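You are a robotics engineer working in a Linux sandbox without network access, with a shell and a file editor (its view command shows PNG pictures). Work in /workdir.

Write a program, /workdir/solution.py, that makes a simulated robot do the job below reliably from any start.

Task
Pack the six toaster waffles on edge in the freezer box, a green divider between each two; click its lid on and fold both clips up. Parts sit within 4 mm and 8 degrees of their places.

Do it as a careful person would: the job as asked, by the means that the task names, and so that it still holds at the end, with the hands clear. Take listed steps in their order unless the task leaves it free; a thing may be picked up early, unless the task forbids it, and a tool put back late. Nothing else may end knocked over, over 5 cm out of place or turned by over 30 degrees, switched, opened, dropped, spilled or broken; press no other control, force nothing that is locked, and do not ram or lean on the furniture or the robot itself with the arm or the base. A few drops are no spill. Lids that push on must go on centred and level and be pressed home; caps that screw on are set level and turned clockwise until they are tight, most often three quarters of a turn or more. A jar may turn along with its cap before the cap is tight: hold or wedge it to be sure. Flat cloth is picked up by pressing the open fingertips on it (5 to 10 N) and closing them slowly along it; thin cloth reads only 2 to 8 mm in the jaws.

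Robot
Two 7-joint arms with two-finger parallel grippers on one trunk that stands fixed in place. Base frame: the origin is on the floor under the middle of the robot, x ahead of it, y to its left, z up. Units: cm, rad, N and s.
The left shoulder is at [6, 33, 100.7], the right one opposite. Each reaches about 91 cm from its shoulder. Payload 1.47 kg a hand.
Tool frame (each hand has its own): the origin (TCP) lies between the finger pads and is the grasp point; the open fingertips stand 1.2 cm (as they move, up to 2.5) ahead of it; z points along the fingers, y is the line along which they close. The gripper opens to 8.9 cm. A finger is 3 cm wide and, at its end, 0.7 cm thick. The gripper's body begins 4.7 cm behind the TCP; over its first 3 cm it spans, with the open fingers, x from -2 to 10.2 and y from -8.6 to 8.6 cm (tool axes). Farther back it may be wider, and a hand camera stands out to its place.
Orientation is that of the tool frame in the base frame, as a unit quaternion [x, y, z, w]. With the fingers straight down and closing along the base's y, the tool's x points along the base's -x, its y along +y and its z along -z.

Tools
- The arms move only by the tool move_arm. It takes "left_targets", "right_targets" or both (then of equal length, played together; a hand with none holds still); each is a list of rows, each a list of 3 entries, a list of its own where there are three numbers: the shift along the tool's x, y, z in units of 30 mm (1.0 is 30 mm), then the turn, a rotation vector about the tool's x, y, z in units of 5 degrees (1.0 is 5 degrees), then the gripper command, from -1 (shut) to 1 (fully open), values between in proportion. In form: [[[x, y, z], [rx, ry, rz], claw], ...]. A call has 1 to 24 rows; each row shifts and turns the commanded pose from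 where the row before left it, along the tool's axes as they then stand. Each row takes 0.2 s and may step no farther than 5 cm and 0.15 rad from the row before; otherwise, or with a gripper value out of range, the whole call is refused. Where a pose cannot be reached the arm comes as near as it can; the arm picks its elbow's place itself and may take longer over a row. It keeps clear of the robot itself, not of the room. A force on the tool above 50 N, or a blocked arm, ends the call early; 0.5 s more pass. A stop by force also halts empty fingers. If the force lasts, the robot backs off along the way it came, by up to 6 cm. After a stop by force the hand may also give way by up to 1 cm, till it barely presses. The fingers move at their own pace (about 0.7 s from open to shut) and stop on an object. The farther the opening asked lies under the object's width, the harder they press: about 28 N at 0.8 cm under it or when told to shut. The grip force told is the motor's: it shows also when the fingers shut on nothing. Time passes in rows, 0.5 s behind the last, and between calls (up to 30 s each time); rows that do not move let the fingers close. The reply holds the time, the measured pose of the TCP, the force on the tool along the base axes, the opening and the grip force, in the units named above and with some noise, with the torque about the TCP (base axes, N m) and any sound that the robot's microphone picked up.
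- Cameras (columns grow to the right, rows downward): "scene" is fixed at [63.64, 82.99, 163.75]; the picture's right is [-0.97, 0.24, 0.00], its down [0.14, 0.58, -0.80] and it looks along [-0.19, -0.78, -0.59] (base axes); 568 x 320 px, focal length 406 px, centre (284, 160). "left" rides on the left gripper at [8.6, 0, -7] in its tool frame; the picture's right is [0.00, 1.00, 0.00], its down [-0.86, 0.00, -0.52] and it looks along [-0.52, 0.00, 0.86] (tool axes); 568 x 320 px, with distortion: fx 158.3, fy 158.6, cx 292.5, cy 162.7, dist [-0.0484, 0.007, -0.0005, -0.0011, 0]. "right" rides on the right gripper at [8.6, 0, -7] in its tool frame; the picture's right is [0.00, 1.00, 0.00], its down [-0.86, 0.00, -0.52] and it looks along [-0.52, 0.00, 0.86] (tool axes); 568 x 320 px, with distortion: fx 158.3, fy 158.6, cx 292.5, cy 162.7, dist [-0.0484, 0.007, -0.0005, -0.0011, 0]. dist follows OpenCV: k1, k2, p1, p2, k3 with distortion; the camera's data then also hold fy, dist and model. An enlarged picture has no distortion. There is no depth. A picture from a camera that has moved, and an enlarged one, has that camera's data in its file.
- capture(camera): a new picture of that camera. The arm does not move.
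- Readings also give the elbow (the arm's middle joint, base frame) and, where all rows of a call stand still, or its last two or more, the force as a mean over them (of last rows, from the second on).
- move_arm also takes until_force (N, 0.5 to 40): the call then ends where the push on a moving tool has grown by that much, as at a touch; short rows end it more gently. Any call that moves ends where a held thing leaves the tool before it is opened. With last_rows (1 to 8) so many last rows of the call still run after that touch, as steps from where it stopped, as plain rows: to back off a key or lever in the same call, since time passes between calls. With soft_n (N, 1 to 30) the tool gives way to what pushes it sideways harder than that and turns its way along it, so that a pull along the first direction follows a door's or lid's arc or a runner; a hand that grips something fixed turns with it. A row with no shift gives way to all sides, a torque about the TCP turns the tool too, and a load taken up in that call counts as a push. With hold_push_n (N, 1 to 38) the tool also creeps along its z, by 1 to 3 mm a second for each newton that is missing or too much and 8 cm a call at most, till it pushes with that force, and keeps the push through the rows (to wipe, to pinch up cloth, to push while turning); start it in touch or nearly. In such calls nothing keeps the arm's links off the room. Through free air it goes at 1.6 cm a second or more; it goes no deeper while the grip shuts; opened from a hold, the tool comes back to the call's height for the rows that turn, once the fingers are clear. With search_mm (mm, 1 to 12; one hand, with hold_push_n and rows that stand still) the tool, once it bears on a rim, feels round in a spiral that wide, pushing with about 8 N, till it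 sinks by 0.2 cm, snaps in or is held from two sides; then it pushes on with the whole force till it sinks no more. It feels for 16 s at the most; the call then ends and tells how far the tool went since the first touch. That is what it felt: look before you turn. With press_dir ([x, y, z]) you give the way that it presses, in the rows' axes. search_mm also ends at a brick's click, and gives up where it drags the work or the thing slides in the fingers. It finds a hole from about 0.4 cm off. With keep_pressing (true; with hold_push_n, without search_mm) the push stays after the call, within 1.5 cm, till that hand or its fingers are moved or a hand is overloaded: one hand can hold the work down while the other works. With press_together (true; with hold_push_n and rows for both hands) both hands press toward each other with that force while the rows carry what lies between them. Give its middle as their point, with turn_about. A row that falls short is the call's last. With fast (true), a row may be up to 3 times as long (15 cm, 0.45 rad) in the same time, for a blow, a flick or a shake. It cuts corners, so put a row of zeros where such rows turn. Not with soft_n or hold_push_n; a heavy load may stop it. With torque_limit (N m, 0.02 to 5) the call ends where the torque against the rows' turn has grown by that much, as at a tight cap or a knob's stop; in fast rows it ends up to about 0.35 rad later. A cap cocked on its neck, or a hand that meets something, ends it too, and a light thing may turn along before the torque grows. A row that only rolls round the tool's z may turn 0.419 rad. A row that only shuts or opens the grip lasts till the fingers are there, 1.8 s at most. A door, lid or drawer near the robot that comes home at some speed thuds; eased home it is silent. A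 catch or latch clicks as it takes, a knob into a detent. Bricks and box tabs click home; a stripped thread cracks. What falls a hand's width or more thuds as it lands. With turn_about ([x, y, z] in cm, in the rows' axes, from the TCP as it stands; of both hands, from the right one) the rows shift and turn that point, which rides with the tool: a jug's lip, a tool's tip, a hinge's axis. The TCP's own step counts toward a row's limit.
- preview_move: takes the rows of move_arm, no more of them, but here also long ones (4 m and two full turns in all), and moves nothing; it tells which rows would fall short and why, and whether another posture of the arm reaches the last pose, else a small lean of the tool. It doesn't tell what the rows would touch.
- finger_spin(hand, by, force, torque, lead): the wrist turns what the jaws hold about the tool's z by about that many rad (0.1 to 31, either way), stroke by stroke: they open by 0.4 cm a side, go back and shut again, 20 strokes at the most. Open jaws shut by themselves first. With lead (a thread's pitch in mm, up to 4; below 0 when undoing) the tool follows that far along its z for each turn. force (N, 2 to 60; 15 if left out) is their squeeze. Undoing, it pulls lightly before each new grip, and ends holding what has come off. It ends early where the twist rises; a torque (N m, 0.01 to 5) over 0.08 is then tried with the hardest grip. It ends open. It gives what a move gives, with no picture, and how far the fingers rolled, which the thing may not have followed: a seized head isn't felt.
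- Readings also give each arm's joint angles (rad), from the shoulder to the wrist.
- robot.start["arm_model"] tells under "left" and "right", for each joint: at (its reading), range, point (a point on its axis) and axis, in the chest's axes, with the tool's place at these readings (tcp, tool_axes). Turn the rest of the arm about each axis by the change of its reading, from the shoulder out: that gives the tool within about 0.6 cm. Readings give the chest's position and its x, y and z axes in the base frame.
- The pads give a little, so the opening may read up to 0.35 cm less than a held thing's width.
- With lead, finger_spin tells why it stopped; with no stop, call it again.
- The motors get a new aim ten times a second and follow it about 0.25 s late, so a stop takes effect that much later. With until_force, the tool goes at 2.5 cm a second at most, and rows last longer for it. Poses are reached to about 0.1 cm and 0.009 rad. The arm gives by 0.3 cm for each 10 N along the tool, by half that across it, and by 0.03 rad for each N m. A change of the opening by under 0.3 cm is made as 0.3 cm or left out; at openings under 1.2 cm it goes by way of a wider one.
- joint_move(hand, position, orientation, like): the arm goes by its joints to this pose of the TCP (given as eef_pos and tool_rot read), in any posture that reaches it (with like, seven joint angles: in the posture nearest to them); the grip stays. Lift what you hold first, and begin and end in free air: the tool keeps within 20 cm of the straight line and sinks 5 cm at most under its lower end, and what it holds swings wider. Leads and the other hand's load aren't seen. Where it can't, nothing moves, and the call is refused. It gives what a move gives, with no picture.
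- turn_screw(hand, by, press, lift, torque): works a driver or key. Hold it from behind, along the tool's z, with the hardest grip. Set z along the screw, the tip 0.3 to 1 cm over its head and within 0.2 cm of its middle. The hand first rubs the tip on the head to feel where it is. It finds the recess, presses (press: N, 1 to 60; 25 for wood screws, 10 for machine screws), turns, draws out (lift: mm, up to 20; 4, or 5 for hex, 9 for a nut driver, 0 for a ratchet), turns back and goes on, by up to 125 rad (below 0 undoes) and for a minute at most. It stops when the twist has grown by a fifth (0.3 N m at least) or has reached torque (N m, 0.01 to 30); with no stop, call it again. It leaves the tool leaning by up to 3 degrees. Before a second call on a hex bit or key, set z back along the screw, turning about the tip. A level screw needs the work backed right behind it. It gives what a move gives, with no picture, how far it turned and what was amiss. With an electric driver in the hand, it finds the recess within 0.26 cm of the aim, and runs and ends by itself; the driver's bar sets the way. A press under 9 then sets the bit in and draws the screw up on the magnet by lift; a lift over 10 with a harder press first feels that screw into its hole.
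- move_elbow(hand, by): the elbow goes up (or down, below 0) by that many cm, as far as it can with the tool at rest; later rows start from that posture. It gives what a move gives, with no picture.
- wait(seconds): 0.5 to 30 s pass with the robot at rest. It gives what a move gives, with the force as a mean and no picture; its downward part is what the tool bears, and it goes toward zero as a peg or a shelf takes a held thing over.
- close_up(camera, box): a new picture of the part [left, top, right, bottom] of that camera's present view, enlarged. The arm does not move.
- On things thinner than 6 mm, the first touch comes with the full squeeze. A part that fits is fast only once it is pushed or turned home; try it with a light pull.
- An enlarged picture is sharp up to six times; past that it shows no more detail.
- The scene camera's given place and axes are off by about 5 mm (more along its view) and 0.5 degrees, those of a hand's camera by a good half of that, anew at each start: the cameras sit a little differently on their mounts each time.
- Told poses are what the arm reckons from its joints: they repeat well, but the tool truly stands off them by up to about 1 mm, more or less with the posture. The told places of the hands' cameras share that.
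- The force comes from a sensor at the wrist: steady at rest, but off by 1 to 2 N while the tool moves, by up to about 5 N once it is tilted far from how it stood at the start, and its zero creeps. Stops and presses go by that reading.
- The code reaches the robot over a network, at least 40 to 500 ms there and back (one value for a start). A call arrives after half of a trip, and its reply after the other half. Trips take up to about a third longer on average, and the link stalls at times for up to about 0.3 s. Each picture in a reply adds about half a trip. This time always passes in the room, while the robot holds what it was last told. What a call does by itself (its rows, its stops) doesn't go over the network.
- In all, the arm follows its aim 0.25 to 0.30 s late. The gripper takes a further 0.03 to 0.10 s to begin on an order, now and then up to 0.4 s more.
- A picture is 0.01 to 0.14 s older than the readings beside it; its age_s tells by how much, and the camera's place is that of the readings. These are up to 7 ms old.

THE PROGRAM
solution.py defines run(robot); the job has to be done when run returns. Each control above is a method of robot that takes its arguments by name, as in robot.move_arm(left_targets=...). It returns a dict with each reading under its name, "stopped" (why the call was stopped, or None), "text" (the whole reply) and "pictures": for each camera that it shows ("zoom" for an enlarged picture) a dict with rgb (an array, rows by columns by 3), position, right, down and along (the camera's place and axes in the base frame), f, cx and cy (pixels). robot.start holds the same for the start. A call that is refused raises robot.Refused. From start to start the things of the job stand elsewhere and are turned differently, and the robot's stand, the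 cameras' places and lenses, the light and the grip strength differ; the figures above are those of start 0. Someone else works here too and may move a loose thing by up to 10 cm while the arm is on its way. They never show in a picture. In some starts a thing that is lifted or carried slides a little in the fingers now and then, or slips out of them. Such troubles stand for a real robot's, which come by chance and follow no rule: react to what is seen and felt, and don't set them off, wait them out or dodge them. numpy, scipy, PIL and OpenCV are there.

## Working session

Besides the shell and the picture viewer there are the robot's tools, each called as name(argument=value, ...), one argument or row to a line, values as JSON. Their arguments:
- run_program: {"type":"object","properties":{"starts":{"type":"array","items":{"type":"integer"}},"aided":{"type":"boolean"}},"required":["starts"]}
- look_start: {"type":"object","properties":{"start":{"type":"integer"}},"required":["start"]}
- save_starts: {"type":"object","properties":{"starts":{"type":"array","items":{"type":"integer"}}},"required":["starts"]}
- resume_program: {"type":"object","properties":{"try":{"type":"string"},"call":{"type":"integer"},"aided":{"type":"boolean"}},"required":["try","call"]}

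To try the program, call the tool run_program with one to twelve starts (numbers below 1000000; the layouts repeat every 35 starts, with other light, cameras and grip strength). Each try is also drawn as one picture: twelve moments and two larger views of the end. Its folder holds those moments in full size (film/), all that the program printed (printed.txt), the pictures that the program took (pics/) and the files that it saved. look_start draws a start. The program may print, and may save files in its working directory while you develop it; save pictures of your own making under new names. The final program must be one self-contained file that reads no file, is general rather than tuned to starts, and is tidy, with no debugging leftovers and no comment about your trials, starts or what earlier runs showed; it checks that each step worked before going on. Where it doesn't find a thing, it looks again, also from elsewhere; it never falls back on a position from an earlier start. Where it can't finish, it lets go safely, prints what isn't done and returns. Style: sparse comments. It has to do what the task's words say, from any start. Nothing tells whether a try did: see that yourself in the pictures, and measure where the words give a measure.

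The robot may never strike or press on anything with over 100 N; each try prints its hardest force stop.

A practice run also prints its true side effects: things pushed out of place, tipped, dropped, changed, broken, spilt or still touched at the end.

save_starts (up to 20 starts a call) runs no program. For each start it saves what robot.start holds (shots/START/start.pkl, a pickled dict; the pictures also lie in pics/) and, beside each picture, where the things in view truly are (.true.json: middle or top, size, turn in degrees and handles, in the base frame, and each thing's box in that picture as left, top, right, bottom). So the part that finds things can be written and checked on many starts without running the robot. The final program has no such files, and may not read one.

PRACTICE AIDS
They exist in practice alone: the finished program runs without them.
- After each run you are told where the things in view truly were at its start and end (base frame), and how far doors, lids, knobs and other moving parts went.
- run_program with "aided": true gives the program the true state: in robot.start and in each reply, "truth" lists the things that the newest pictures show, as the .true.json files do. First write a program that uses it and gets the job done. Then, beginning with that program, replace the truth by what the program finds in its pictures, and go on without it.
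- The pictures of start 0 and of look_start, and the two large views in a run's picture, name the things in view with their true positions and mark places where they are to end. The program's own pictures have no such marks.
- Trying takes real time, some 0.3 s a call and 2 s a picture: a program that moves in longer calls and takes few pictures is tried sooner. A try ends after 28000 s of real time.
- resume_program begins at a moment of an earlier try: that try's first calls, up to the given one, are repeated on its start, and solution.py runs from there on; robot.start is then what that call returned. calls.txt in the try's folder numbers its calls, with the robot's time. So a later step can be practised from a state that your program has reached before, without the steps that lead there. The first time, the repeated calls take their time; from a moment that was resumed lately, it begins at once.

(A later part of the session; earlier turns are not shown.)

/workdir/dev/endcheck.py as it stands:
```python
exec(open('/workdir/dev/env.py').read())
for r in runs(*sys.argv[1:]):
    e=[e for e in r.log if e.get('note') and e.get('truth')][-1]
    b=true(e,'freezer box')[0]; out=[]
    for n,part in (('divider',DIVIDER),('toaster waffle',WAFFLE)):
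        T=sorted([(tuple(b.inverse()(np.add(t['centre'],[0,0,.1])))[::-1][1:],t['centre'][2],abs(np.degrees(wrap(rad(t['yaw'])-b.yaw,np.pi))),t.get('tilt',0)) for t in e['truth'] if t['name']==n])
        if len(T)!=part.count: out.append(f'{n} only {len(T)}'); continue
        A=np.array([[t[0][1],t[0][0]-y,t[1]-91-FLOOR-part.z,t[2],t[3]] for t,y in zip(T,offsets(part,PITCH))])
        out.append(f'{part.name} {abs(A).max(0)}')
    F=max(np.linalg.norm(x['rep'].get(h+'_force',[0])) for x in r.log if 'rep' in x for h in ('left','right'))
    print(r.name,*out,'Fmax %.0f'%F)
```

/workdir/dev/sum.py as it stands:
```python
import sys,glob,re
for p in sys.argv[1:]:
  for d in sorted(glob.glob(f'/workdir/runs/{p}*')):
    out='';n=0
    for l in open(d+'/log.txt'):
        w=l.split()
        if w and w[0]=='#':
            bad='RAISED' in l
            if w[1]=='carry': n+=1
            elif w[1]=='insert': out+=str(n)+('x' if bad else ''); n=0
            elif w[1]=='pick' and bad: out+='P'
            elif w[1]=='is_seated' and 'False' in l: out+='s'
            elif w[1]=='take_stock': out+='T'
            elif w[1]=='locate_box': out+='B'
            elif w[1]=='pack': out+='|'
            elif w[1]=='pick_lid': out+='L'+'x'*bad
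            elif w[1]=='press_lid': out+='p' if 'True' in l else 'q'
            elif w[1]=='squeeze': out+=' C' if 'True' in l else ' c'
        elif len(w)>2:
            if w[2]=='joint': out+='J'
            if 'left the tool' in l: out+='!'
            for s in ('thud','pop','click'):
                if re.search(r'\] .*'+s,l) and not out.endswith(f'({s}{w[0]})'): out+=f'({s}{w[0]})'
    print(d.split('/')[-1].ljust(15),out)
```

run_program(
  starts=[2124,2125,2126,2127,2128,2129,2130,2131,2132,2133,2134,2143],
  aided=true,
)

```text
start 2124: the program ran to its end; ended at 389 s after 248 calls; force stops 0; side effects: none; picture: runs/029_start2124/film.png
truly, at the start (base frame, cm): freezer box middle [66.0, -17.1, 94.3], turned -51.0 degrees; divider middle [49.4, -10.9, 95.3], turned -55.0 degrees; divider middle [52.3, -8.8, 95.3], turned -55.0 degrees; divider middle [55.3, -6.7, 95.3], turned -55.0 degrees; divider middle [58.2, -4.7, 95.3], turned -55.0 degrees; divider middle [61.1, -2.6, 95.3], turned -55.0 degrees; toaster waffle middle [36.4, -0.4, 96.7], turned -53.0 degrees; toaster waffle middle [39.4, 1.9, 96.7], turned -53.0 degrees; toaster waffle middle [42.3, 4.1, 96.7], turned -53.0 degrees; toaster waffle middle [45.3, 6.3, 96.7], turned -53.0 degrees; toaster waffle middle [48.3, 8.5, 96.7], turned -53.0 degrees; toaster waffle middle [51.2, 10.7, 96.7], turned -53.0 degrees; freezer box lid middle [85.0, -38.6, 94.5], turned 153.0 degrees; toast rack middle [43.8, 5.2, 93.2], turned -53.0 degrees; batter bowl middle [59.9, 20.0, 95.5], turned -135.0 degrees; divider holder middle [55.3, -6.7, 92.4], turned -55.0 degrees
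truly, at the end (base frame, cm): freezer box middle [66.1, -17.2, 94.3], turned -52.0 degrees; divider middle [71.0, -13.4, 95.1], turned -53.0 degrees; divider middle [68.5, -15.3, 95.1], turned -53.0 degrees; divider middle [66.1, -17.1, 95.1], turned -52.0 degrees; divider middle [63.5, -19.1, 95.1], turned -52.0 degrees; divider middle [61.1, -21.0, 95.1], turned -52.0 degrees; toaster waffle middle [72.2, -12.6, 96.4], turned -52.0 degrees; toaster waffle middle [69.7, -14.4, 96.4], turned -53.0 degrees; toaster waffle middle [67.2, -16.2, 96.4], turned -52.0 degrees; toaster waffle middle [64.9, -18.2, 96.4], turned -52.0 degrees; toaster waffle middle [62.5, -20.1, 96.3], turned -52.0 degrees; toaster waffle middle [59.9, -22.1, 96.3], turned 128.0 degrees; freezer box lid middle [66.1, -17.2, 100.7], turned 128.0 degrees; batter bowl middle [59.9, 20.0, 95.5], turned -135.0 degrees
truly, parts that move: left box clip turns from 0 (shut) to 90 (open) degrees: 90 at the start, -0 to 90 on the way, -0 at the end; right box clip turns from 0 (shut) to 90 (open) degrees: 90 at the start, -0 to 90 on the way, -0 at the end
Done: the box is packed, its lid is on and both clips are up.

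start 2125: the program ran to its end; ended at 405 s after 240 calls; force stops 0; side effects: none; picture: runs/029_start2125/film.png
truly, at the start (base frame, cm): freezer box middle [59.3, -23.0, 94.3], turned -42.0 degrees; divider middle [43.9, -20.4, 95.3], turned -33.0 degrees; divider middle [45.8, -17.4, 95.3], turned -33.0 degrees; divider middle [47.7, -14.3, 95.3], turned -33.0 degrees; divider middle [49.7, -11.3, 95.3], turned -33.0 degrees; divider middle [51.6, -8.3, 95.3], turned -33.0 degrees; toaster waffle middle [27.6, -6.8, 96.7], turned -60.0 degrees; toaster waffle middle [30.9, -4.9, 96.7], turned -60.0 degrees; toaster waffle middle [34.1, -3.1, 96.7], turned -60.0 degrees; toaster waffle middle [37.3, -1.3, 96.7], turned -60.0 degrees; toaster waffle middle [40.5, 0.5, 96.7], turned -60.0 degrees; toaster waffle middle [43.7, 2.4, 96.7], turned -60.0 degrees; freezer box lid middle [74.3, -40.0, 94.5], turned 141.0 degrees; toast rack middle [35.7, -2.2, 93.2], turned -60.0 degrees; divider holder middle [47.7, -14.3, 92.4], turned -33.0 degrees; batter bowl middle [52.8, 13.0, 95.5], turned -135.0 degrees
truly, at the end (base frame, cm): freezer box middle [59.3, -23.0, 94.3], turned -42.0 degrees; divider middle [63.4, -18.4, 95.1], turned -42.0 degrees; divider middle [61.4, -20.7, 95.1], turned -42.0 degrees; divider middle [59.3, -23.0, 95.1], turned -42.0 degrees; divider middle [57.2, -25.4, 95.1], turned -42.0 degrees; divider middle [55.2, -27.7, 95.1], turned -42.0 degrees; toaster waffle middle [64.3, -17.1, 96.3], turned 138.0 degrees; toaster waffle middle [62.3, -19.6, 96.3], turned 138.0 degrees; toaster waffle middle [60.2, -21.8, 96.3], turned 138.0 degrees; toaster waffle middle [58.2, -24.2, 96.3], turned 138.0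 degrees; toaster waffle middle [56.1, -26.5, 96.3], turned 138.0 degrees; toaster waffle middle [54.1, -28.7, 96.3], turned -42.0 degrees; freezer box lid middle [59.3, -23.0, 100.7], turned 138.0 degrees; left box clip middle [54.7, -18.9, 97.4], turned to -0.0 degrees (shut 0.0, open 90.0); divider holder middle [48.1, -14.3, 92.4], turned -31.0 degrees
truly, parts that move: left box clip turns from 0 (shut) to 90 (open) degrees: 90 at the start, -0 to 90 on the way, -0 at the end; right box clip turns from 0 (shut) to 90 (open) degrees: 90 at the start, -0 to 90 on the way, -0 at the end
Done: the box is packed, its lid is on and both clips are up.

start 2126: the program ran to its end; ended at 437 s after 243 calls; force stops 0; side effects: none; picture: runs/029_start2126/film.png
truly, at the start (base frame, cm): freezer box middle [62.8, -29.7, 94.3], turned -52.0 degrees; divider middle [46.1, -20.8, 95.3], turned -55.0 degrees; divider middle [49.0, -18.7, 95.3], turned -55.0 degrees; divider middle [52.0, -16.6, 95.3], turned -55.0 degrees; divider middle [54.9, -14.6, 95.3], turned -55.0 degrees; divider middle [57.9, -12.5, 95.3], turned -55.0 degrees; toaster waffle middle [34.1, -13.3, 96.7], turned -49.0 degrees; toaster waffle middle [36.9, -10.9, 96.7], turned -49.0 degrees; toaster waffle middle [39.7, -8.4, 96.7], turned -49.0 degrees; toaster waffle middle [42.5, -6.0, 96.7], turned -49.0 degrees; toaster waffle middle [45.3, -3.5, 96.7], turned -49.0 degrees; toaster waffle middle [48.0, -1.1, 96.7], turned -49.0 degrees; freezer box lid middle [77.5, -49.1, 94.5], turned 24.0 degrees; toast rack middle [41.1, -7.2, 93.2], turned -49.0 degrees; batter bowl middle [56.4, 9.4, 95.5], turned -135.0 degrees; divider holder middle [52.0, -16.6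, 92.4], turned -55.0 degrees
truly, at the end (base frame, cm): freezer box middle [63.1, -29.7, 94.3], turned -53.0 degrees; divider middle [68.0, -26.0, 95.1], turned -53.0 degrees; divider middle [65.6, -27.9, 95.1], turned -53.0 degrees; divider middle [63.1, -29.7, 95.1], turned -53.0 degrees; divider middle [60.6, -31.6, 95.1], turned -53.0 degrees; divider middle [58.2, -33.4, 95.1], turned -53.0 degrees; toaster waffle middle [69.3, -25.0, 96.3], turned -54.0 degrees; toaster waffle middle [66.9, -27.0, 96.3], turned -53.0 degrees; toaster waffle middle [64.3, -28.9, 96.3], turned -53.0 degrees; toaster waffle middle [61.8, -30.7, 96.4], turned -53.0 degrees; toaster waffle middle [59.4, -32.7, 96.3], turned -53.0 degrees; toaster waffle middle [57.0, -34.4, 96.4], turned -53.0 degrees; freezer box lid middle [63.1, -29.7, 100.7], turned 127.0 degrees; left box clip middle [59.4, -24.7, 97.4], turned to -0.0 degrees (shut 0.0, open 90.0); right box clip middle [66.8, -34.6, 97.4], turned to -0.0 degrees (shut 0.0, open 90.0); divider holder middle [52.5, -16.3, 92.4], turned -55.0 degrees
truly, parts that move: left box clip turns from 0 (shut) to 90 (open) degrees: 90 at the start, -0 to 90 on the way, -0 at the end; right box clip turns from 0 (shut) to 90 (open) degrees: 90 at the start, -0 to 90 on the way, -0 at the end
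Done: the box is packed, its lid is on and both clips are up.

start 2127: the program ran to its end; ended at 450 s after 250 calls; force stops 0; side effects: none; picture: runs/029_start2127/film.png
truly, at the start (base frame, cm): freezer box middle [63.0, -29.5, 94.3], turned -66.0 degrees; divider middle [42.9, -23.7, 95.3], turned -47.0 degrees; divider middle [45.5, -21.2, 95.3], turned -47.0 degrees; divider middle [48.2, -18.8, 95.3], turned -47.0 degrees; divider middle [50.8, -16.3, 95.3], turned -47.0 degrees; divider middle [53.4, -13.9, 95.3], turned -47.0 degrees; toaster waffle middle [31.0, -11.6, 96.7], turned -51.0 degrees; toaster waffle middle [33.9, -9.3, 96.7], turned -51.0 degrees; toaster waffle middle [36.8, -7.0, 96.7], turned -51.0 degrees; toaster waffle middle [39.6, -4.7, 96.7], turned -51.0 degrees; toaster waffle middle [42.5, -2.4, 96.7], turned -51.0 degrees; toaster waffle middle [45.4, 0.0, 96.7], turned -51.0 degrees; freezer box lid middle [77.9, -49.3, 94.5], turned 139.0 degrees; toast rack middle [38.2, -5.8, 93.2], turned -51.0 degrees; divider holder middle [48.2, -18.8, 92.4], turned -47.0 degrees; batter bowl middle [56.4, 9.4, 95.5], turned -135.0 degrees
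truly, at the end (base frame, cm): freezer box middle [63.3, -29.3, 94.3], turned -69.0 degrees; divider middle [69.1, -27.1, 95.1], turned -69.0 degrees; divider middle [66.2, -28.2, 95.1], turned -69.0 degrees; divider middle [63.4, -29.3, 95.1], turned -69.0 degrees; divider middle [60.5, -30.5, 95.1], turned -68.0 degrees; divider middle [57.5, -31.6, 95.1], turned -68.0 degrees; toaster waffle middle [70.6, -26.3, 96.3], turned -69.0 degrees; toaster waffle middle [67.6, -27.6, 96.3], turned -69.0 degrees; toaster waffle middle [64.8, -28.7, 96.3], turned -69.0 degrees; toaster waffle middle [61.8, -29.9, 96.4], turned -69.0 degrees; toaster waffle middle [59.1, -31.0, 96.4], turned -68.0 degrees; toaster waffle middle [56.0, -32.2, 96.4], turned -68.0 degrees; freezer box lid middle [63.3, -29.3, 100.7], turned 111.0 degrees; right box clip middle [65.5, -35.0, 97.4], turned to -0.0 degrees (shut 0.0, open 90.0); divider holder middle [48.0, -18.9, 92.4], turned -47.0 degrees; left box clip middle [61.0, -23.5, 97.4], turned to -0.0 degrees (shut 0.0, open 90.0)
truly, parts that move: left box clip turns from 0 (shut) to 90 (open) degrees: 90 at the start, -0 to 90 on the way, -0 at the end; right box clip turns from 0 (shut) to 90 (open) degrees: 90 at the start, -0 to 90 on the way, -0 at the end
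Done: the box is packed, its lid is on and both clips are up.

start 2128: the program ran to its end; ended at 492 s after 248 calls; force stops 0; side effects: none; picture: runs/029_start2128/film.png
truly, at the start (base frame, cm): freezer box middle [55.3, -25.5, 94.3], turned -43.0 degrees; divider middle [38.0, -21.3, 95.3], turned -44.0 degrees; divider middle [40.5, -18.7, 95.3], turned -44.0 degrees; divider middle [43.0, -16.1, 95.3], turned -44.0 degrees; divider middle [45.5, -13.5, 95.3], turned -44.0 degrees; divider middle [48.0, -10.9, 95.3], turned -44.0 degrees; toaster waffle middle [30.7, -8.6, 96.7], turned -39.0 degrees; toaster waffle middle [33.1, -5.8, 96.7], turned -39.0 degrees; toaster waffle middle [35.4, -2.9, 96.7], turned -39.0 degrees; toaster waffle middle [37.8, -0.1, 96.7], turned -39.0 degrees; toaster waffle middle [40.1, 2.8, 96.7], turned -39.0 degrees; toaster waffle middle [42.5, 5.6, 96.7], turned -39.0 degrees; freezer box lid middle [72.6, -40.3, 94.5], turned 163.0 degrees; toast rack middle [36.6, -1.5, 93.2], turned -39.0 degrees; left box clip middle [49.6, -20.2, 95.9], turned to 90.0 degrees (shut 0.0, open 90.0); divider holder middle [43.0, -16.1, 92.4], turned -44.0 degrees
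truly, at the end (base frame, cm): freezer box middle [55.3, -25.6, 94.3], turned -44.0 degrees; divider middle [59.7, -21.2, 95.1], turned -44.0 degrees; divider middle [57.5, -23.4, 95.1], turned -44.0 degrees; divider middle [55.4, -25.7, 95.1], turned -44.0 degrees; divider middle [53.2, -28.0, 95.1], turned -44.0 degrees; divider middle [51.1, -30.2, 95.1], turned -44.0 degrees; toaster waffle middle [60.7, -19.9, 96.4], turned -44.0 degrees; toaster waffle middle [58.7, -22.3, 96.4], turned -44.0 degrees; toaster waffle middle [56.4, -24.6, 96.4], turned -44.0 degrees; toaster waffle middle [54.3, -26.8, 96.4], turned -44.0 degrees; toaster waffle middle [52.1, -29.0, 96.4], turned -44.0 degrees; toaster waffle middle [50.1, -31.4, 96.3], turned -44.0 degrees; freezer box lid middle [55.3, -25.6, 100.7], turned 136.0 degrees; left box clip middle [50.8, -21.4, 97.4], turned to -0.0 degrees (shut 0.0, open 90.0); right box clip middle [59.8, -29.9, 97.4], turned to -0.0 degrees (shut 0.0, open 90.0); divider holder middle [42.8, -16.3, 92.4], turned -45.0 degrees
truly, parts that move: left box clip turns from 0 (shut) to 90 (open) degrees: 90 at the start, -0 to 90 on the way, -0 at the end; right box clip turns from 0 (shut) to 90 (open) degrees: 90 at the start, -0 to 90 on the way, -0 at the end
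Done: the box is packed, its lid is on and both clips are up.

start 2129: the program ran to its end; ended at 435 s after 251 calls; force stops 0; side effects: none; picture: runs/029_start2129/film.png
truly, at the start (base frame, cm): freezer box middle [59.6, -18.6, 94.3], turned 140.0 degrees; divider middle [46.2, -10.9, 95.3], turned -39.0 degrees; divider middle [48.4, -8.1, 95.3], turned -39.0 degrees; divider middle [50.7, -5.3, 95.3], turned -39.0 degrees; divider middle [53.0, -2.5, 95.3], turned -39.0 degrees; divider middle [55.2, 0.3, 95.3], turned -39.0 degrees; toaster waffle middle [30.6, -5.8, 96.7], turned -45.0 degrees; toaster waffle middle [33.3, -3.1, 96.7], turned -45.0 degrees; toaster waffle middle [35.9, -0.5, 96.7], turned -45.0 degrees; toaster waffle middle [38.5, 2.1, 96.7], turned -45.0 degrees; toaster waffle middle [41.1, 4.7, 96.7], turned -45.0 degrees; toaster waffle middle [43.7, 7.3, 96.7], turned -45.0 degrees; freezer box lid middle [73.9, -35.7, 94.5], turned -156.0 degrees; toast rack middle [37.2, 0.8, 93.2], turned -45.0 degrees; right box clip middle [53.6, -13.5, 95.9], turned to 90.0 degrees (shut 0.0, open 90.0); divider holder middle [50.7, -5.3, 92.4], turned -39.0 degrees
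truly, at the end (base frame, cm): freezer box middle [59.6, -18.4, 94.3], turned 140.0 degrees; divider middle [63.6, -13.7, 95.1], turned -40.0 degrees; divider middle [61.6, -16.0, 95.1], turned -40.0 degrees; divider middle [59.6, -18.4, 95.1], turned -40.0 degrees; divider middle [57.6, -20.8, 95.1], turned -40.0 degrees; divider middle [55.6, -23.1, 95.1], turned -40.0 degrees; toaster waffle middle [64.7, -12.7, 96.3], turned -40.0 degrees; toaster waffle middle [62.8, -15.0, 96.3], turned -40.0 degrees; toaster waffle middle [60.7, -17.4, 96.3], turned -40.0 degrees; toaster waffle middle [58.9, -19.8, 96.3], turned -40.0 degrees; toaster waffle middle [56.8, -22.2, 96.3], turned -40.0 degrees; toaster waffle middle [54.6, -24.3, 96.4], turned -40.0 degrees; freezer box lid middle [59.6, -18.4, 100.7], turned -40.0 degrees; right box clip middle [54.9, -14.5, 97.4], turned to -0.0 degrees (shut 0.0, open 90.0); batter bowl middle [56.4, 16.5, 95.5], turned -135.0 degrees
truly, parts that move: right box clip turns from 0 (shut) to 90 (open) degrees: 90 at the start, -0 to 90 on the way, -0 at the end; left box clip turns from 0 (shut) to 90 (open) degrees: 90 at the start, 0 to 90 on the way, 0 at the end
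Done: the box is packed, its lid is on and both clips are up.

start 2130: the program ran to its end; ended at 390 s after 243 calls; force stops 0; side effects: none; picture: runs/029_start2130/film.png
truly, at the start (base frame, cm): freezer box middle [63.6, -20.2, 94.3], turned -49.0 degrees; divider middle [43.6, -17.9, 95.3], turned -41.0 degrees; divider middle [46.0, -15.2, 95.3], turned -41.0 degrees; divider middle [48.3, -12.5, 95.3], turned -41.0 degrees; divider middle [50.7, -9.8, 95.3], turned -41.0 degrees; divider middle [53.0, -7.0, 95.3], turned -41.0 degrees; toaster waffle middle [31.4, -6.3, 96.7], turned -40.0 degrees; toaster waffle middle [33.7, -3.4, 96.7], turned -40.0 degrees; toaster waffle middle [36.1, -0.6, 96.7], turned -40.0 degrees; toaster waffle middle [38.5, 2.2, 96.7], turned -40.0 degrees; toaster waffle middle [40.8, 5.1, 96.7], turned -40.0 degrees; toaster waffle middle [43.2, 7.9, 96.7], turned -40.0 degrees; freezer box lid middle [78.8, -42.5, 94.5], turned -144.0 degrees; divider holder middle [48.3, -12.5, 92.4], turned -41.0 degrees; toast rack middle [37.3, 0.8, 93.2], turned -40.0 degrees; left box clip middle [58.5, -14.2, 95.9], turned to 90.0 degrees (shut 0.0, open 90.0)
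truly, at the end (base frame, cm): freezer box middle [63.6, -20.1, 94.3], turned -51.0 degrees; divider middle [68.5, -16.3, 95.1], turned -51.0 degrees; divider middle [66.1, -18.2, 95.1], turned -51.0 degrees; divider middle [63.7, -20.1, 95.1], turned -51.0 degrees; divider middle [61.3, -22.1, 95.1], turned -51.0 degrees; divider middle [58.8, -24.0, 95.1], turned -51.0 degrees; toaster waffle middle [69.6, -15.3, 96.3], turned -51.0 degrees; toaster waffle middle [67.4, -17.3, 96.3], turned -51.0 degrees; toaster waffle middle [64.9, -19.2, 96.3], turned -51.0 degrees; toaster waffle middle [62.5, -21.0, 96.3], turned -51.0 degrees; toaster waffle middle [60.0, -23.1, 96.3], turned -51.0 degrees; toaster waffle middle [57.7, -25.0, 96.3], turned -51.0 degrees; freezer box lid middle [63.6, -20.1, 100.7], turned -51.0 degrees
truly, parts that move: left box clip turns from 0 (shut) to 90 (open) degrees: 90 at the start, 0 to 90 on the way, 0 at the end; right box clip turns from 0 (shut) to 90 (open) degrees: 90 at the start, -0 to 90 on the way, -0 at the end
Done: the box is packed, its lid is on and both clips are up.

start 2131: the program ran to its end; ended at 400 s after 241 calls; force stops 0; side effects: none; picture: runs/029_start2131/film.png
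truly, at the start (base frame, cm): freezer box middle [64.5, -19.7, 94.3], turned -49.0 degrees; divider middle [44.9, -12.4, 95.3], turned -60.0 degrees; divider middle [48.0, -10.6, 95.3], turned -60.0 degrees; divider middle [51.1, -8.8, 95.3], turned -60.0 degrees; divider middle [54.2, -7.0, 95.3], turned -60.0 degrees; divider middle [57.3, -5.2, 95.3], turned -60.0 degrees; toaster waffle middle [37.6, -2.9, 96.7], turned -47.0 degrees; toaster waffle middle [40.3, -0.4, 96.7], turned -47.0 degrees; toaster waffle middle [43.0, 2.1, 96.7], turned -47.0 degrees; toaster waffle middle [45.7, 4.6, 96.7], turned -47.0 degrees; toaster waffle middle [48.5, 7.1, 96.7], turned -47.0 degrees; toaster waffle middle [51.2, 9.6, 96.7], turned -47.0 degrees; freezer box lid middle [83.2, -37.1, 94.5], turned -145.0 degrees; toast rack middle [44.4, 3.4, 93.2], turned -47.0 degrees; divider holder middle [51.1, -8.8, 92.4], turned -60.0 degrees; left box clip middle [59.3, -13.8, 95.9], turned to 90.0 degrees (shut 0.0, open 90.0)
truly, at the end (base frame, cm): freezer box middle [64.4, -19.4, 94.3], turned -50.0 degrees; divider middle [69.2, -15.4, 95.1], turned -50.0 degrees; divider middle [66.8, -17.4, 95.1], turned -50.0 degrees; divider middle [64.4, -19.4, 95.1], turned -50.0 degrees; divider middle [62.0, -21.4, 95.1], turned -50.0 degrees; divider middle [59.6, -23.4, 95.1], turned -50.0 degrees; toaster waffle middle [70.5, -14.5, 96.4], turned -50.0 degrees; toaster waffle middle [68.0, -16.5, 96.4], turned -50.0 degrees; toaster waffle middle [65.5, -18.4, 96.4], turned -50.0 degrees; toaster waffle middle [63.2, -20.4, 96.4], turned -50.0 degrees; toaster waffle middle [60.9, -22.5, 96.4], turned -50.0 degrees; toaster waffle middle [58.5, -24.3, 96.4], turned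 -50.0 degrees; freezer box lid middle [64.4, -19.4, 100.7], turned -50.0 degrees; batter bowl middle [59.9, 20.0, 95.5], turned -135.0 degrees
truly, parts that move: left box clip turns from 0 (shut) to 90 (open) degrees: 90 at the start, 0 to 90 on the way, 0 at the end; right box clip turns from 0 (shut) to 90 (open) degrees: 90 at the start, -0 to 90 on the way, -0 at the end
Done: the box is packed, its lid is on and both clips are up.

start 2132: the program ran to its end; ended at 430 s after 281 calls; force stops 0; side effects: none; picture: runs/029_start2132/film.png
truly, at the start (base frame, cm): freezer box middle [65.0, 25.7, 94.3], turned -3.0 degrees; divider middle [52.3, 18.1, 95.3], turned 15.0 degrees; divider middle [51.3, 21.6, 95.3], turned 15.0 degrees; divider middle [50.4, 25.1, 95.3], turned 15.0 degrees; divider middle [49.4, 28.5, 95.3], turned 15.0 degrees; divider middle [48.5, 32.0, 95.3], turned 15.0 degrees; toaster waffle middle [37.2, 17.9, 96.8], turned 3.0 degrees; toaster waffle middle [37.0, 21.6, 96.8], turned 3.0 degrees; toaster waffle middle [36.9, 25.3, 96.8], turned 3.0 degrees; toaster waffle middle [36.7, 29.0, 96.8], turned 3.0 degrees; toaster waffle middle [36.8, 32.6, 96.8], turned 2.0 degrees; toaster waffle middle [36.3, 36.4, 96.8], turned 3.0 degrees; freezer box lid middle [85.5, 28.9, 94.5], turned -179.0 degrees; toast rack middle [36.8, 27.1, 93.2], turned 3.0 degrees; batter bowl middle [38.2, 51.5, 95.5], turned -90.0 degrees; divider holder middle [50.4, 25.1, 92.4], turned 15.0 degrees
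truly, at the end (base frame, cm): freezer box middle [63.0, 25.5, 94.3], turned 1.0 degrees; freezer box lid middle [63.0, 25.5, 100.7], turned -179.0 degrees; batter bowl middle [38.2, 51.5, 95.5], turned -90.0 degrees; toast rack middle [36.8, 27.1, 93.2], turned 3.0 degrees; left box clip middle [56.8, 25.4, 97.4], turned to -0.0 degrees (shut 0.0, open 90.0); divider holder middle [50.4, 25.1, 92.4], turned 15.0 degrees; batter ladle middle [61.5, 45.3, 94.0], turned 0.0 degrees; paper towel middle [61.7, 57.9, 91.0], its own corners [[46.8, 63.5, 91.0], [48.8, 48.6, 91.0], [76.5, 52.3, 91.0], [74.5, 67.2, 91.0]], 100% lying open; waffle iron middle [40.5, 80.0, 95.7], turned -90.0 degrees
truly, parts that move: left box clip turns from 0 (shut) to 90 (open) degrees: 90 at the start, -0 to 90 on the way, -0 at the end; right box clip turns from 0 (shut) to 90 (open) degrees: 90 at the start, -0 to 90 on the way, -0 at the end
Trying again: stopped in row 2 (left hand): the held thing left the tool; the commanded pose is now the measured one
Trying again: stopped in row 1 (left hand): the held thing left the tool; the commanded pose is now the measured one
Trying again: the left arm fell short
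Done: the box is packed, its lid is on and both clips are up.

start 2133: the program ran to its end; ended at 411 s after 241 calls; force stops 0; side effects: none; picture: runs/029_start2133/film.png
truly, at the start (base frame, cm): freezer box middle [62.7, -23.0, 94.3], turned -58.0 degrees; divider middle [46.5, -16.4, 95.3], turned -30.0 degrees; divider middle [48.3, -13.3, 95.3], turned -30.0 degrees; divider middle [50.1, -10.1, 95.3], turned -30.0 degrees; divider middle [51.9, -7.0, 95.3], turned -30.0 degrees; divider middle [53.6, -3.9, 95.3], turned -30.0 degrees; toaster waffle middle [32.9, -6.7, 96.7], turned -46.0 degrees; toaster waffle middle [35.6, -4.1, 96.7], turned -46.0 degrees; toaster waffle middle [38.2, -1.5, 96.7], turned -46.0 degrees; toaster waffle middle [40.9, 1.1, 96.7], turned -46.0 degrees; toaster waffle middle [43.5, 3.6, 96.7], turned -46.0 degrees; toaster waffle middle [46.2, 6.2, 96.7], turned -46.0 degrees; freezer box lid middle [74.9, -38.8, 94.5], turned -45.0 degrees; divider holder middle [50.1, -10.1, 92.4], turned -30.0 degrees; heat dial middle [76.0, 51.6, 96.9], turned to 0.0 degrees (shut 0.0, open 180.0); toast rack middle [39.5, -0.2, 93.2], turned -46.0 degrees
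truly, at the end (base frame, cm): freezer box middle [62.9, -22.9, 94.3], turned -59.0 degrees; divider middle [62.9, -23.0, 95.1], turned -59.0 degrees; divider middle [60.3, -24.6, 95.1], turned -59.0 degrees; divider middle [57.6, -26.1, 95.1], turned -59.0 degrees; toaster waffle middle [64.2, -22.2, 96.3], turned -59.0 degrees; toaster waffle middle [61.5, -23.8, 96.4], turned -59.0 degrees; toaster waffle middle [58.9, -25.4, 96.4], turned -59.0 degrees; toaster waffle middle [56.3, -26.9, 96.4], turned -59.0 degrees; freezer box lid middle [62.9, -22.9, 100.7], turned -59.0 degrees; left box clip middle [59.7, -17.6, 97.4], turned to -0.0 degrees (shut 0.0, open 90.0); batter bowl middle [56.4, 16.5, 95.5], turned -135.0 degrees
truly, parts that move: heat dial turns from 0 (shut) to 180 (open) degrees: 0 at the start, 0 to 0 on the way, 0 at the end; left box clip turns from 0 (shut) to 90 (open) degrees: 90 at the start, -0 to 90 on the way, -0 at the end; right box clip turns from 0 (shut) to 90 (open) degrees: 90 at the start, 0 to 90 on the way, 0 at the end
Done: the box is packed, its lid is on and both clips are up.

start 2134: the program ran to its end; ended at 420 s after 245 calls; force stops 0; side effects: none; picture: runs/029_start2134/film.png
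truly, at the start (base frame, cm): freezer box middle [62.2, -34.4, 94.3], turned -27.0 degrees; divider middle [43.3, -31.9, 95.3], turned -36.0 degrees; divider middle [45.4, -29.0, 95.3], turned -36.0 degrees; divider middle [47.5, -26.0, 95.3], turned -36.0 degrees; divider middle [49.6, -23.1, 95.3], turned -36.0 degrees; divider middle [51.7, -20.2, 95.3], turned -36.0 degrees; toaster waffle middle [30.4, -19.7, 96.7], turned -46.0 degrees; toaster waffle middle [33.0, -17.1, 96.7], turned -46.0 degrees; toaster waffle middle [35.7, -14.5, 96.7], turned -46.0 degrees; toaster waffle middle [38.3, -12.0, 96.7], turned -46.0 degrees; toaster waffle middle [41.0, -9.4, 96.7], turned -46.0 degrees; toaster waffle middle [43.6, -6.8, 96.7], turned -46.0 degrees; freezer box lid middle [76.7, -53.2, 94.5], turned 22.0 degrees; toast rack middle [37.0, -13.3, 93.2], turned -46.0 degrees; left box clip middle [55.2, -30.8, 95.9], turned to 90.0 degrees (shut 0.0, open 90.0); batter bowl middle [56.4, 2.3, 95.5], turned -135.0 degrees
truly, at the end (base frame, cm): freezer box middle [61.9, -34.6, 94.3], turned -27.0 degrees; divider middle [64.8, -29.0, 95.1], turned -27.0 degrees; divider middle [63.3, -31.8, 95.1], turned -28.0 degrees; divider middle [61.9, -34.6, 95.1], turned -28.0 degrees; divider middle [60.5, -37.3, 95.1], turned -27.0 degrees; divider middle [59.0, -40.1, 95.1], turned -27.0 degrees; toaster waffle middle [65.6, -27.8, 96.4], turned -27.0 degrees; toaster waffle middle [64.2, -30.5, 96.3], turned -27.0 degrees; toaster waffle middle [62.7, -33.3, 96.4], turned -27.0 degrees; toaster waffle middle [61.1, -35.8, 96.3], turned -27.0 degrees; toaster waffle middle [59.9, -38.9, 96.3], turned -27.0 degrees; toaster waffle middle [58.6, -41.5,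 96.3], turned -27.0 degrees; freezer box lid middle [61.9, -34.6, 100.7], turned 153.0 degrees; left box clip middle [56.4, -31.7, 97.4], turned to -0.0 degrees (shut 0.0, open 90.0); divider holder middle [47.4, -26.1, 92.4], turned -36.0 degrees; right box clip middle [67.4, -37.4, 97.4], turned to -0.0 degrees (shut 0.0, open 90.0)
truly, parts that move: left box clip turns from 0 (shut) to 90 (open) degrees: 90 at the start, -0 to 90 on the way, -0 at the end; right box clip turns from 0 (shut) to 90 (open) degrees: 90 at the start, -0 to 90 on the way, -0 at the end
Done: the box is packed, its lid is on and both clips are up.

start 2143: the program ran to its end; ended at 518 s after 286 calls; force stops 0; side effects: none; picture: runs/029_start2143/film.png
truly, at the start (base frame, cm): freezer box middle [68.2, -23.7, 94.3], turned -130.0 degrees; divider middle [45.5, -16.4, 95.3], turned -61.0 degrees; divider middle [48.6, -14.6, 95.3], turned -61.0 degrees; divider middle [51.8, -12.9, 95.3], turned -61.0 degrees; divider middle [54.9, -11.2, 95.3], turned -61.0 degrees; divider middle [58.1, -9.4, 95.3], turned -61.0 degrees; toaster waffle middle [34.6, -7.3, 96.7], turned -43.0 degrees; toaster waffle middle [37.1, -4.6, 96.7], turned -43.0 degrees; toaster waffle middle [39.6, -1.9, 96.7], turned -43.0 degrees; toaster waffle middle [42.2, 0.8, 96.7], turned -43.0 degrees; toaster waffle middle [44.7, 3.5, 96.7], turned -43.0 degrees; toaster waffle middle [47.2, 6.2, 96.7], turned -43.0 degrees; freezer box lid middle [83.2, -42.0, 94.5], turned -47.0 degrees; toast rack middle [40.9, -0.6, 93.2], turned -43.0 degrees; divider holder middle [51.8, -12.9, 92.4], turned -61.0 degrees; batter bowl middle [59.9, 13.0, 95.5], turned -135.0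 degrees
truly, at the end (base frame, cm): freezer box middle [68.0, -24.4, 94.3], turned -126.0 degrees; divider middle [73.0, -28.0, 95.1], turned -126.0 degrees; divider middle [70.5, -26.1, 95.1], turned -126.0 degrees; divider middle [68.0, -24.3, 95.1], turned -126.0 degrees; divider middle [65.5, -22.5, 95.1], turned -126.0 degrees; divider middle [63.0, -20.7, 95.1], turned -126.0 degrees; toaster waffle middle [74.2, -29.1, 96.3], turned -126.0 degrees; toaster waffle middle [71.7, -27.1, 96.4], turned -126.0 degrees; toaster waffle middle [69.4, -25.2, 96.4], turned -126.0 degrees; toaster waffle middle [61.7, -19.8, 96.4], turned -126.0 degrees; toaster waffle middle [66.6, -23.5, 96.4], turned -126.0 degrees; toaster waffle middle [64.2, -21.6, 96.4], turned -126.0 degrees; freezer box lid middle [68.0, -24.4, 100.7], turned -126.0 degrees; right box clip middle [64.3, -29.4, 97.4], turned to -0.0 degrees (shut 0.0, open 90.0)
truly, parts that move: right box clip turns from 0 (shut) to 90 (open) degrees: 90 at the start, -0 to 90 on the way, -0 at the end; left box clip turns from 0 (shut) to 90 (open) degrees: 90 at the start, -0 to 90 on the way, -0 at the end
Trying again: a waffle did not reach its place
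Trying again: a waffle is not where it was
Done: the box is packed, its lid is on and both clips are up.
```

```bash
cd /workdir && cat dev/mk.sh && python dev/endcheck.py 029; python dev/sum.py 029 | head -80; ls; ls tries 2>/dev/null | tail -5
```

```text
#!/bin/sh
# dev/mk.sh [extra.py]: dev build with Spy; dev/mk.sh final: the plain program
cd /workdir
if [ "$1" = final ]; then cat src/*.py > solution.py; else cat src/*.py dev/spy.py dev/hooks.py $1 > solution.py; fi
python -m py_compile solution.py && wc -l solution.py
029_start2124 divider [0.1  0.12 0.   1.   0.  ] waffle [ 0.13  0.15  0.05  1.   90.  ] Fmax 26
029_start2125 divider [0.1  0.09 0.   0.   0.  ] waffle [ 0.23  0.12  0.05  0.   90.  ] Fmax 18
029_start2126 divider [0.07 0.06 0.   0.   0.  ] waffle [ 0.17  0.11  0.05  1.   90.  ] Fmax 27
029_start2127 divider [0.12 0.09 0.   1.   0.  ] waffle [ 0.18  0.14  0.05  1.   90.  ] Fmax 33
029_start2128 divider [0.17 0.09 0.   0.   0.  ] waffle [ 0.29  0.1   0.05  0.   90.  ] Fmax 29
029_start2129 divider [0.04 0.03 0.   0.   0.  ] waffle [ 0.36  0.11  0.05  0.   90.  ] Fmax 41
029_start2130 divider [0.13 0.08 0.   0.   0.  ] waffle [ 0.22  0.13  0.05  0.   90.  ] Fmax 32
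029_start2131 divider [0.02 0.05 0.   0.   0.  ] waffle [ 0.17  0.08  0.05  0.   90.  ] Fmax 27
029_start2132 divider [0.09 0.1  0.   0.   0.  ] waffle [ 0.27  0.15  0.05  0.   90.  ] Fmax 18
029_start2133 divider [0.12 0.05 0.   0.   0.  ] waffle [ 0.09  0.11  0.05  0.   90.  ] Fmax 24
029_start2134 divider [0.09 0.11 0.   1.   0.  ] waffle [ 0.21  0.12  0.05  0.   90.  ] Fmax 28
029_start2143 divider [0.09 0.08 0.   0.   0.  ] waffle [ 0.18  0.11  0.05  0.   90.  ] Fmax 19
029_start2124   B13111|111111|Lp(click236)(click237) C
029_start2125   B11111|111111|Lp(click225)(click228) CJ
029_start2126   B11111|111111|Lp(click227)(click232) C
029_start2127   B11111|111111|Lp(click235)(click239) C
029_start2128   B11111|111111|Lp(click235)(click236) CJ
029_start2129   B11111|111111|Lp(click225)(click228) c CJ
029_start2130   B11111|111111|Lp(click230)(click232) C
029_start2131   B11111|111111|Lp(click226)(click229) CJ
029_start2132   B!1x1112|1111!1xT11|Lp(click253)(click254) c CJ
029_start2133   B11111|111111|Lp(click224)(click230) C
029_start2134   B11111|111111|Lp(click232)(click234) C
029_start2143   B11111|1J11sssssT111PTJ1|Lp(click270)(click275) C
__pycache__
dev
pics
runs
shots
solution.py
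src
start0
v
```

```bash
cd /workdir && ls runs | tail -3; ls runs/029_start2132; grep -v '^\[' runs/029_start2132/printed.txt | head -40; cat dev/lg.sh; cat dev/endcheck.py
```

```text
029_start2133
029_start2134
029_start2143
calls.txt
film
film.png
log.pkl
log.txt
pics
printed.txt
solution.py
Trying again: stopped in row 2 (left hand): the held thing left the tool; the commanded pose is now the measured one
Trying again: stopped in row 1 (left hand): the held thing left the tool; the commanded pose is now the measured one
Trying again: the left arm fell short
Done: the box is packed, its lid is on and both clips are up.
#!/bin/sh
# dev/lg.sh RUN from_call to_call : compact log
awk -v a=$2 -v b=$3 '$1+0>0{n=$1} n>=a&&n<=b' /workdir/runs/$1/log.txt | sed 's/ q\[[^]]*\]//; s/STOP in row/STOP/; s/ ([a-z]* hand): the force on the tool changed.*/ touch/; s/move_ //; s/ t0\.0>/>/g; s/, / /g; s/^# \(search\|fit\) .*V[V) ]* \([a-z_]*\) .*->/# \1 \2/' | grep -v 'capture\|close_up\|next_t\|open_fing' | cut -c1-150
exec(open('/workdir/dev/env.py').read())
for r in runs(*sys.argv[1:]):
    e=[e for e in r.log if e.get('note') and e.get('truth')][-1]
    b=true(e,'freezer box')[0]; out=[]
    for n,part in (('divider',DIVIDER),('toaster waffle',WAFFLE)):
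        T=sorted([(tuple(b.inverse()(np.add(t['centre'],[0,0,.1])))[::-1][1:],t['centre'][2],abs(np.degrees(wrap(rad(t['yaw'])-b.yaw,np.pi))),t.get('tilt',0)) for t in e['truth'] if t['name']==n])
        if len(T)!=part.count: out.append(f'{n} only {len(T)}'); continue
        A=np.array([[t[0][1],t[0][0]-y,t[1]-91-FLOOR-part.z,t[2],t[3]] for t,y in zip(T,offsets(part,PITCH))])
        out.append(f'{part.name} {abs(A).max(0)}')
    F=max(np.linalg.norm(x['rep'].get(h+'_force',[0])) for x in r.log if 'rep' in x for h in ('left','right'))
    print(r.name,*out,'Fmax %.0f'%F)
```

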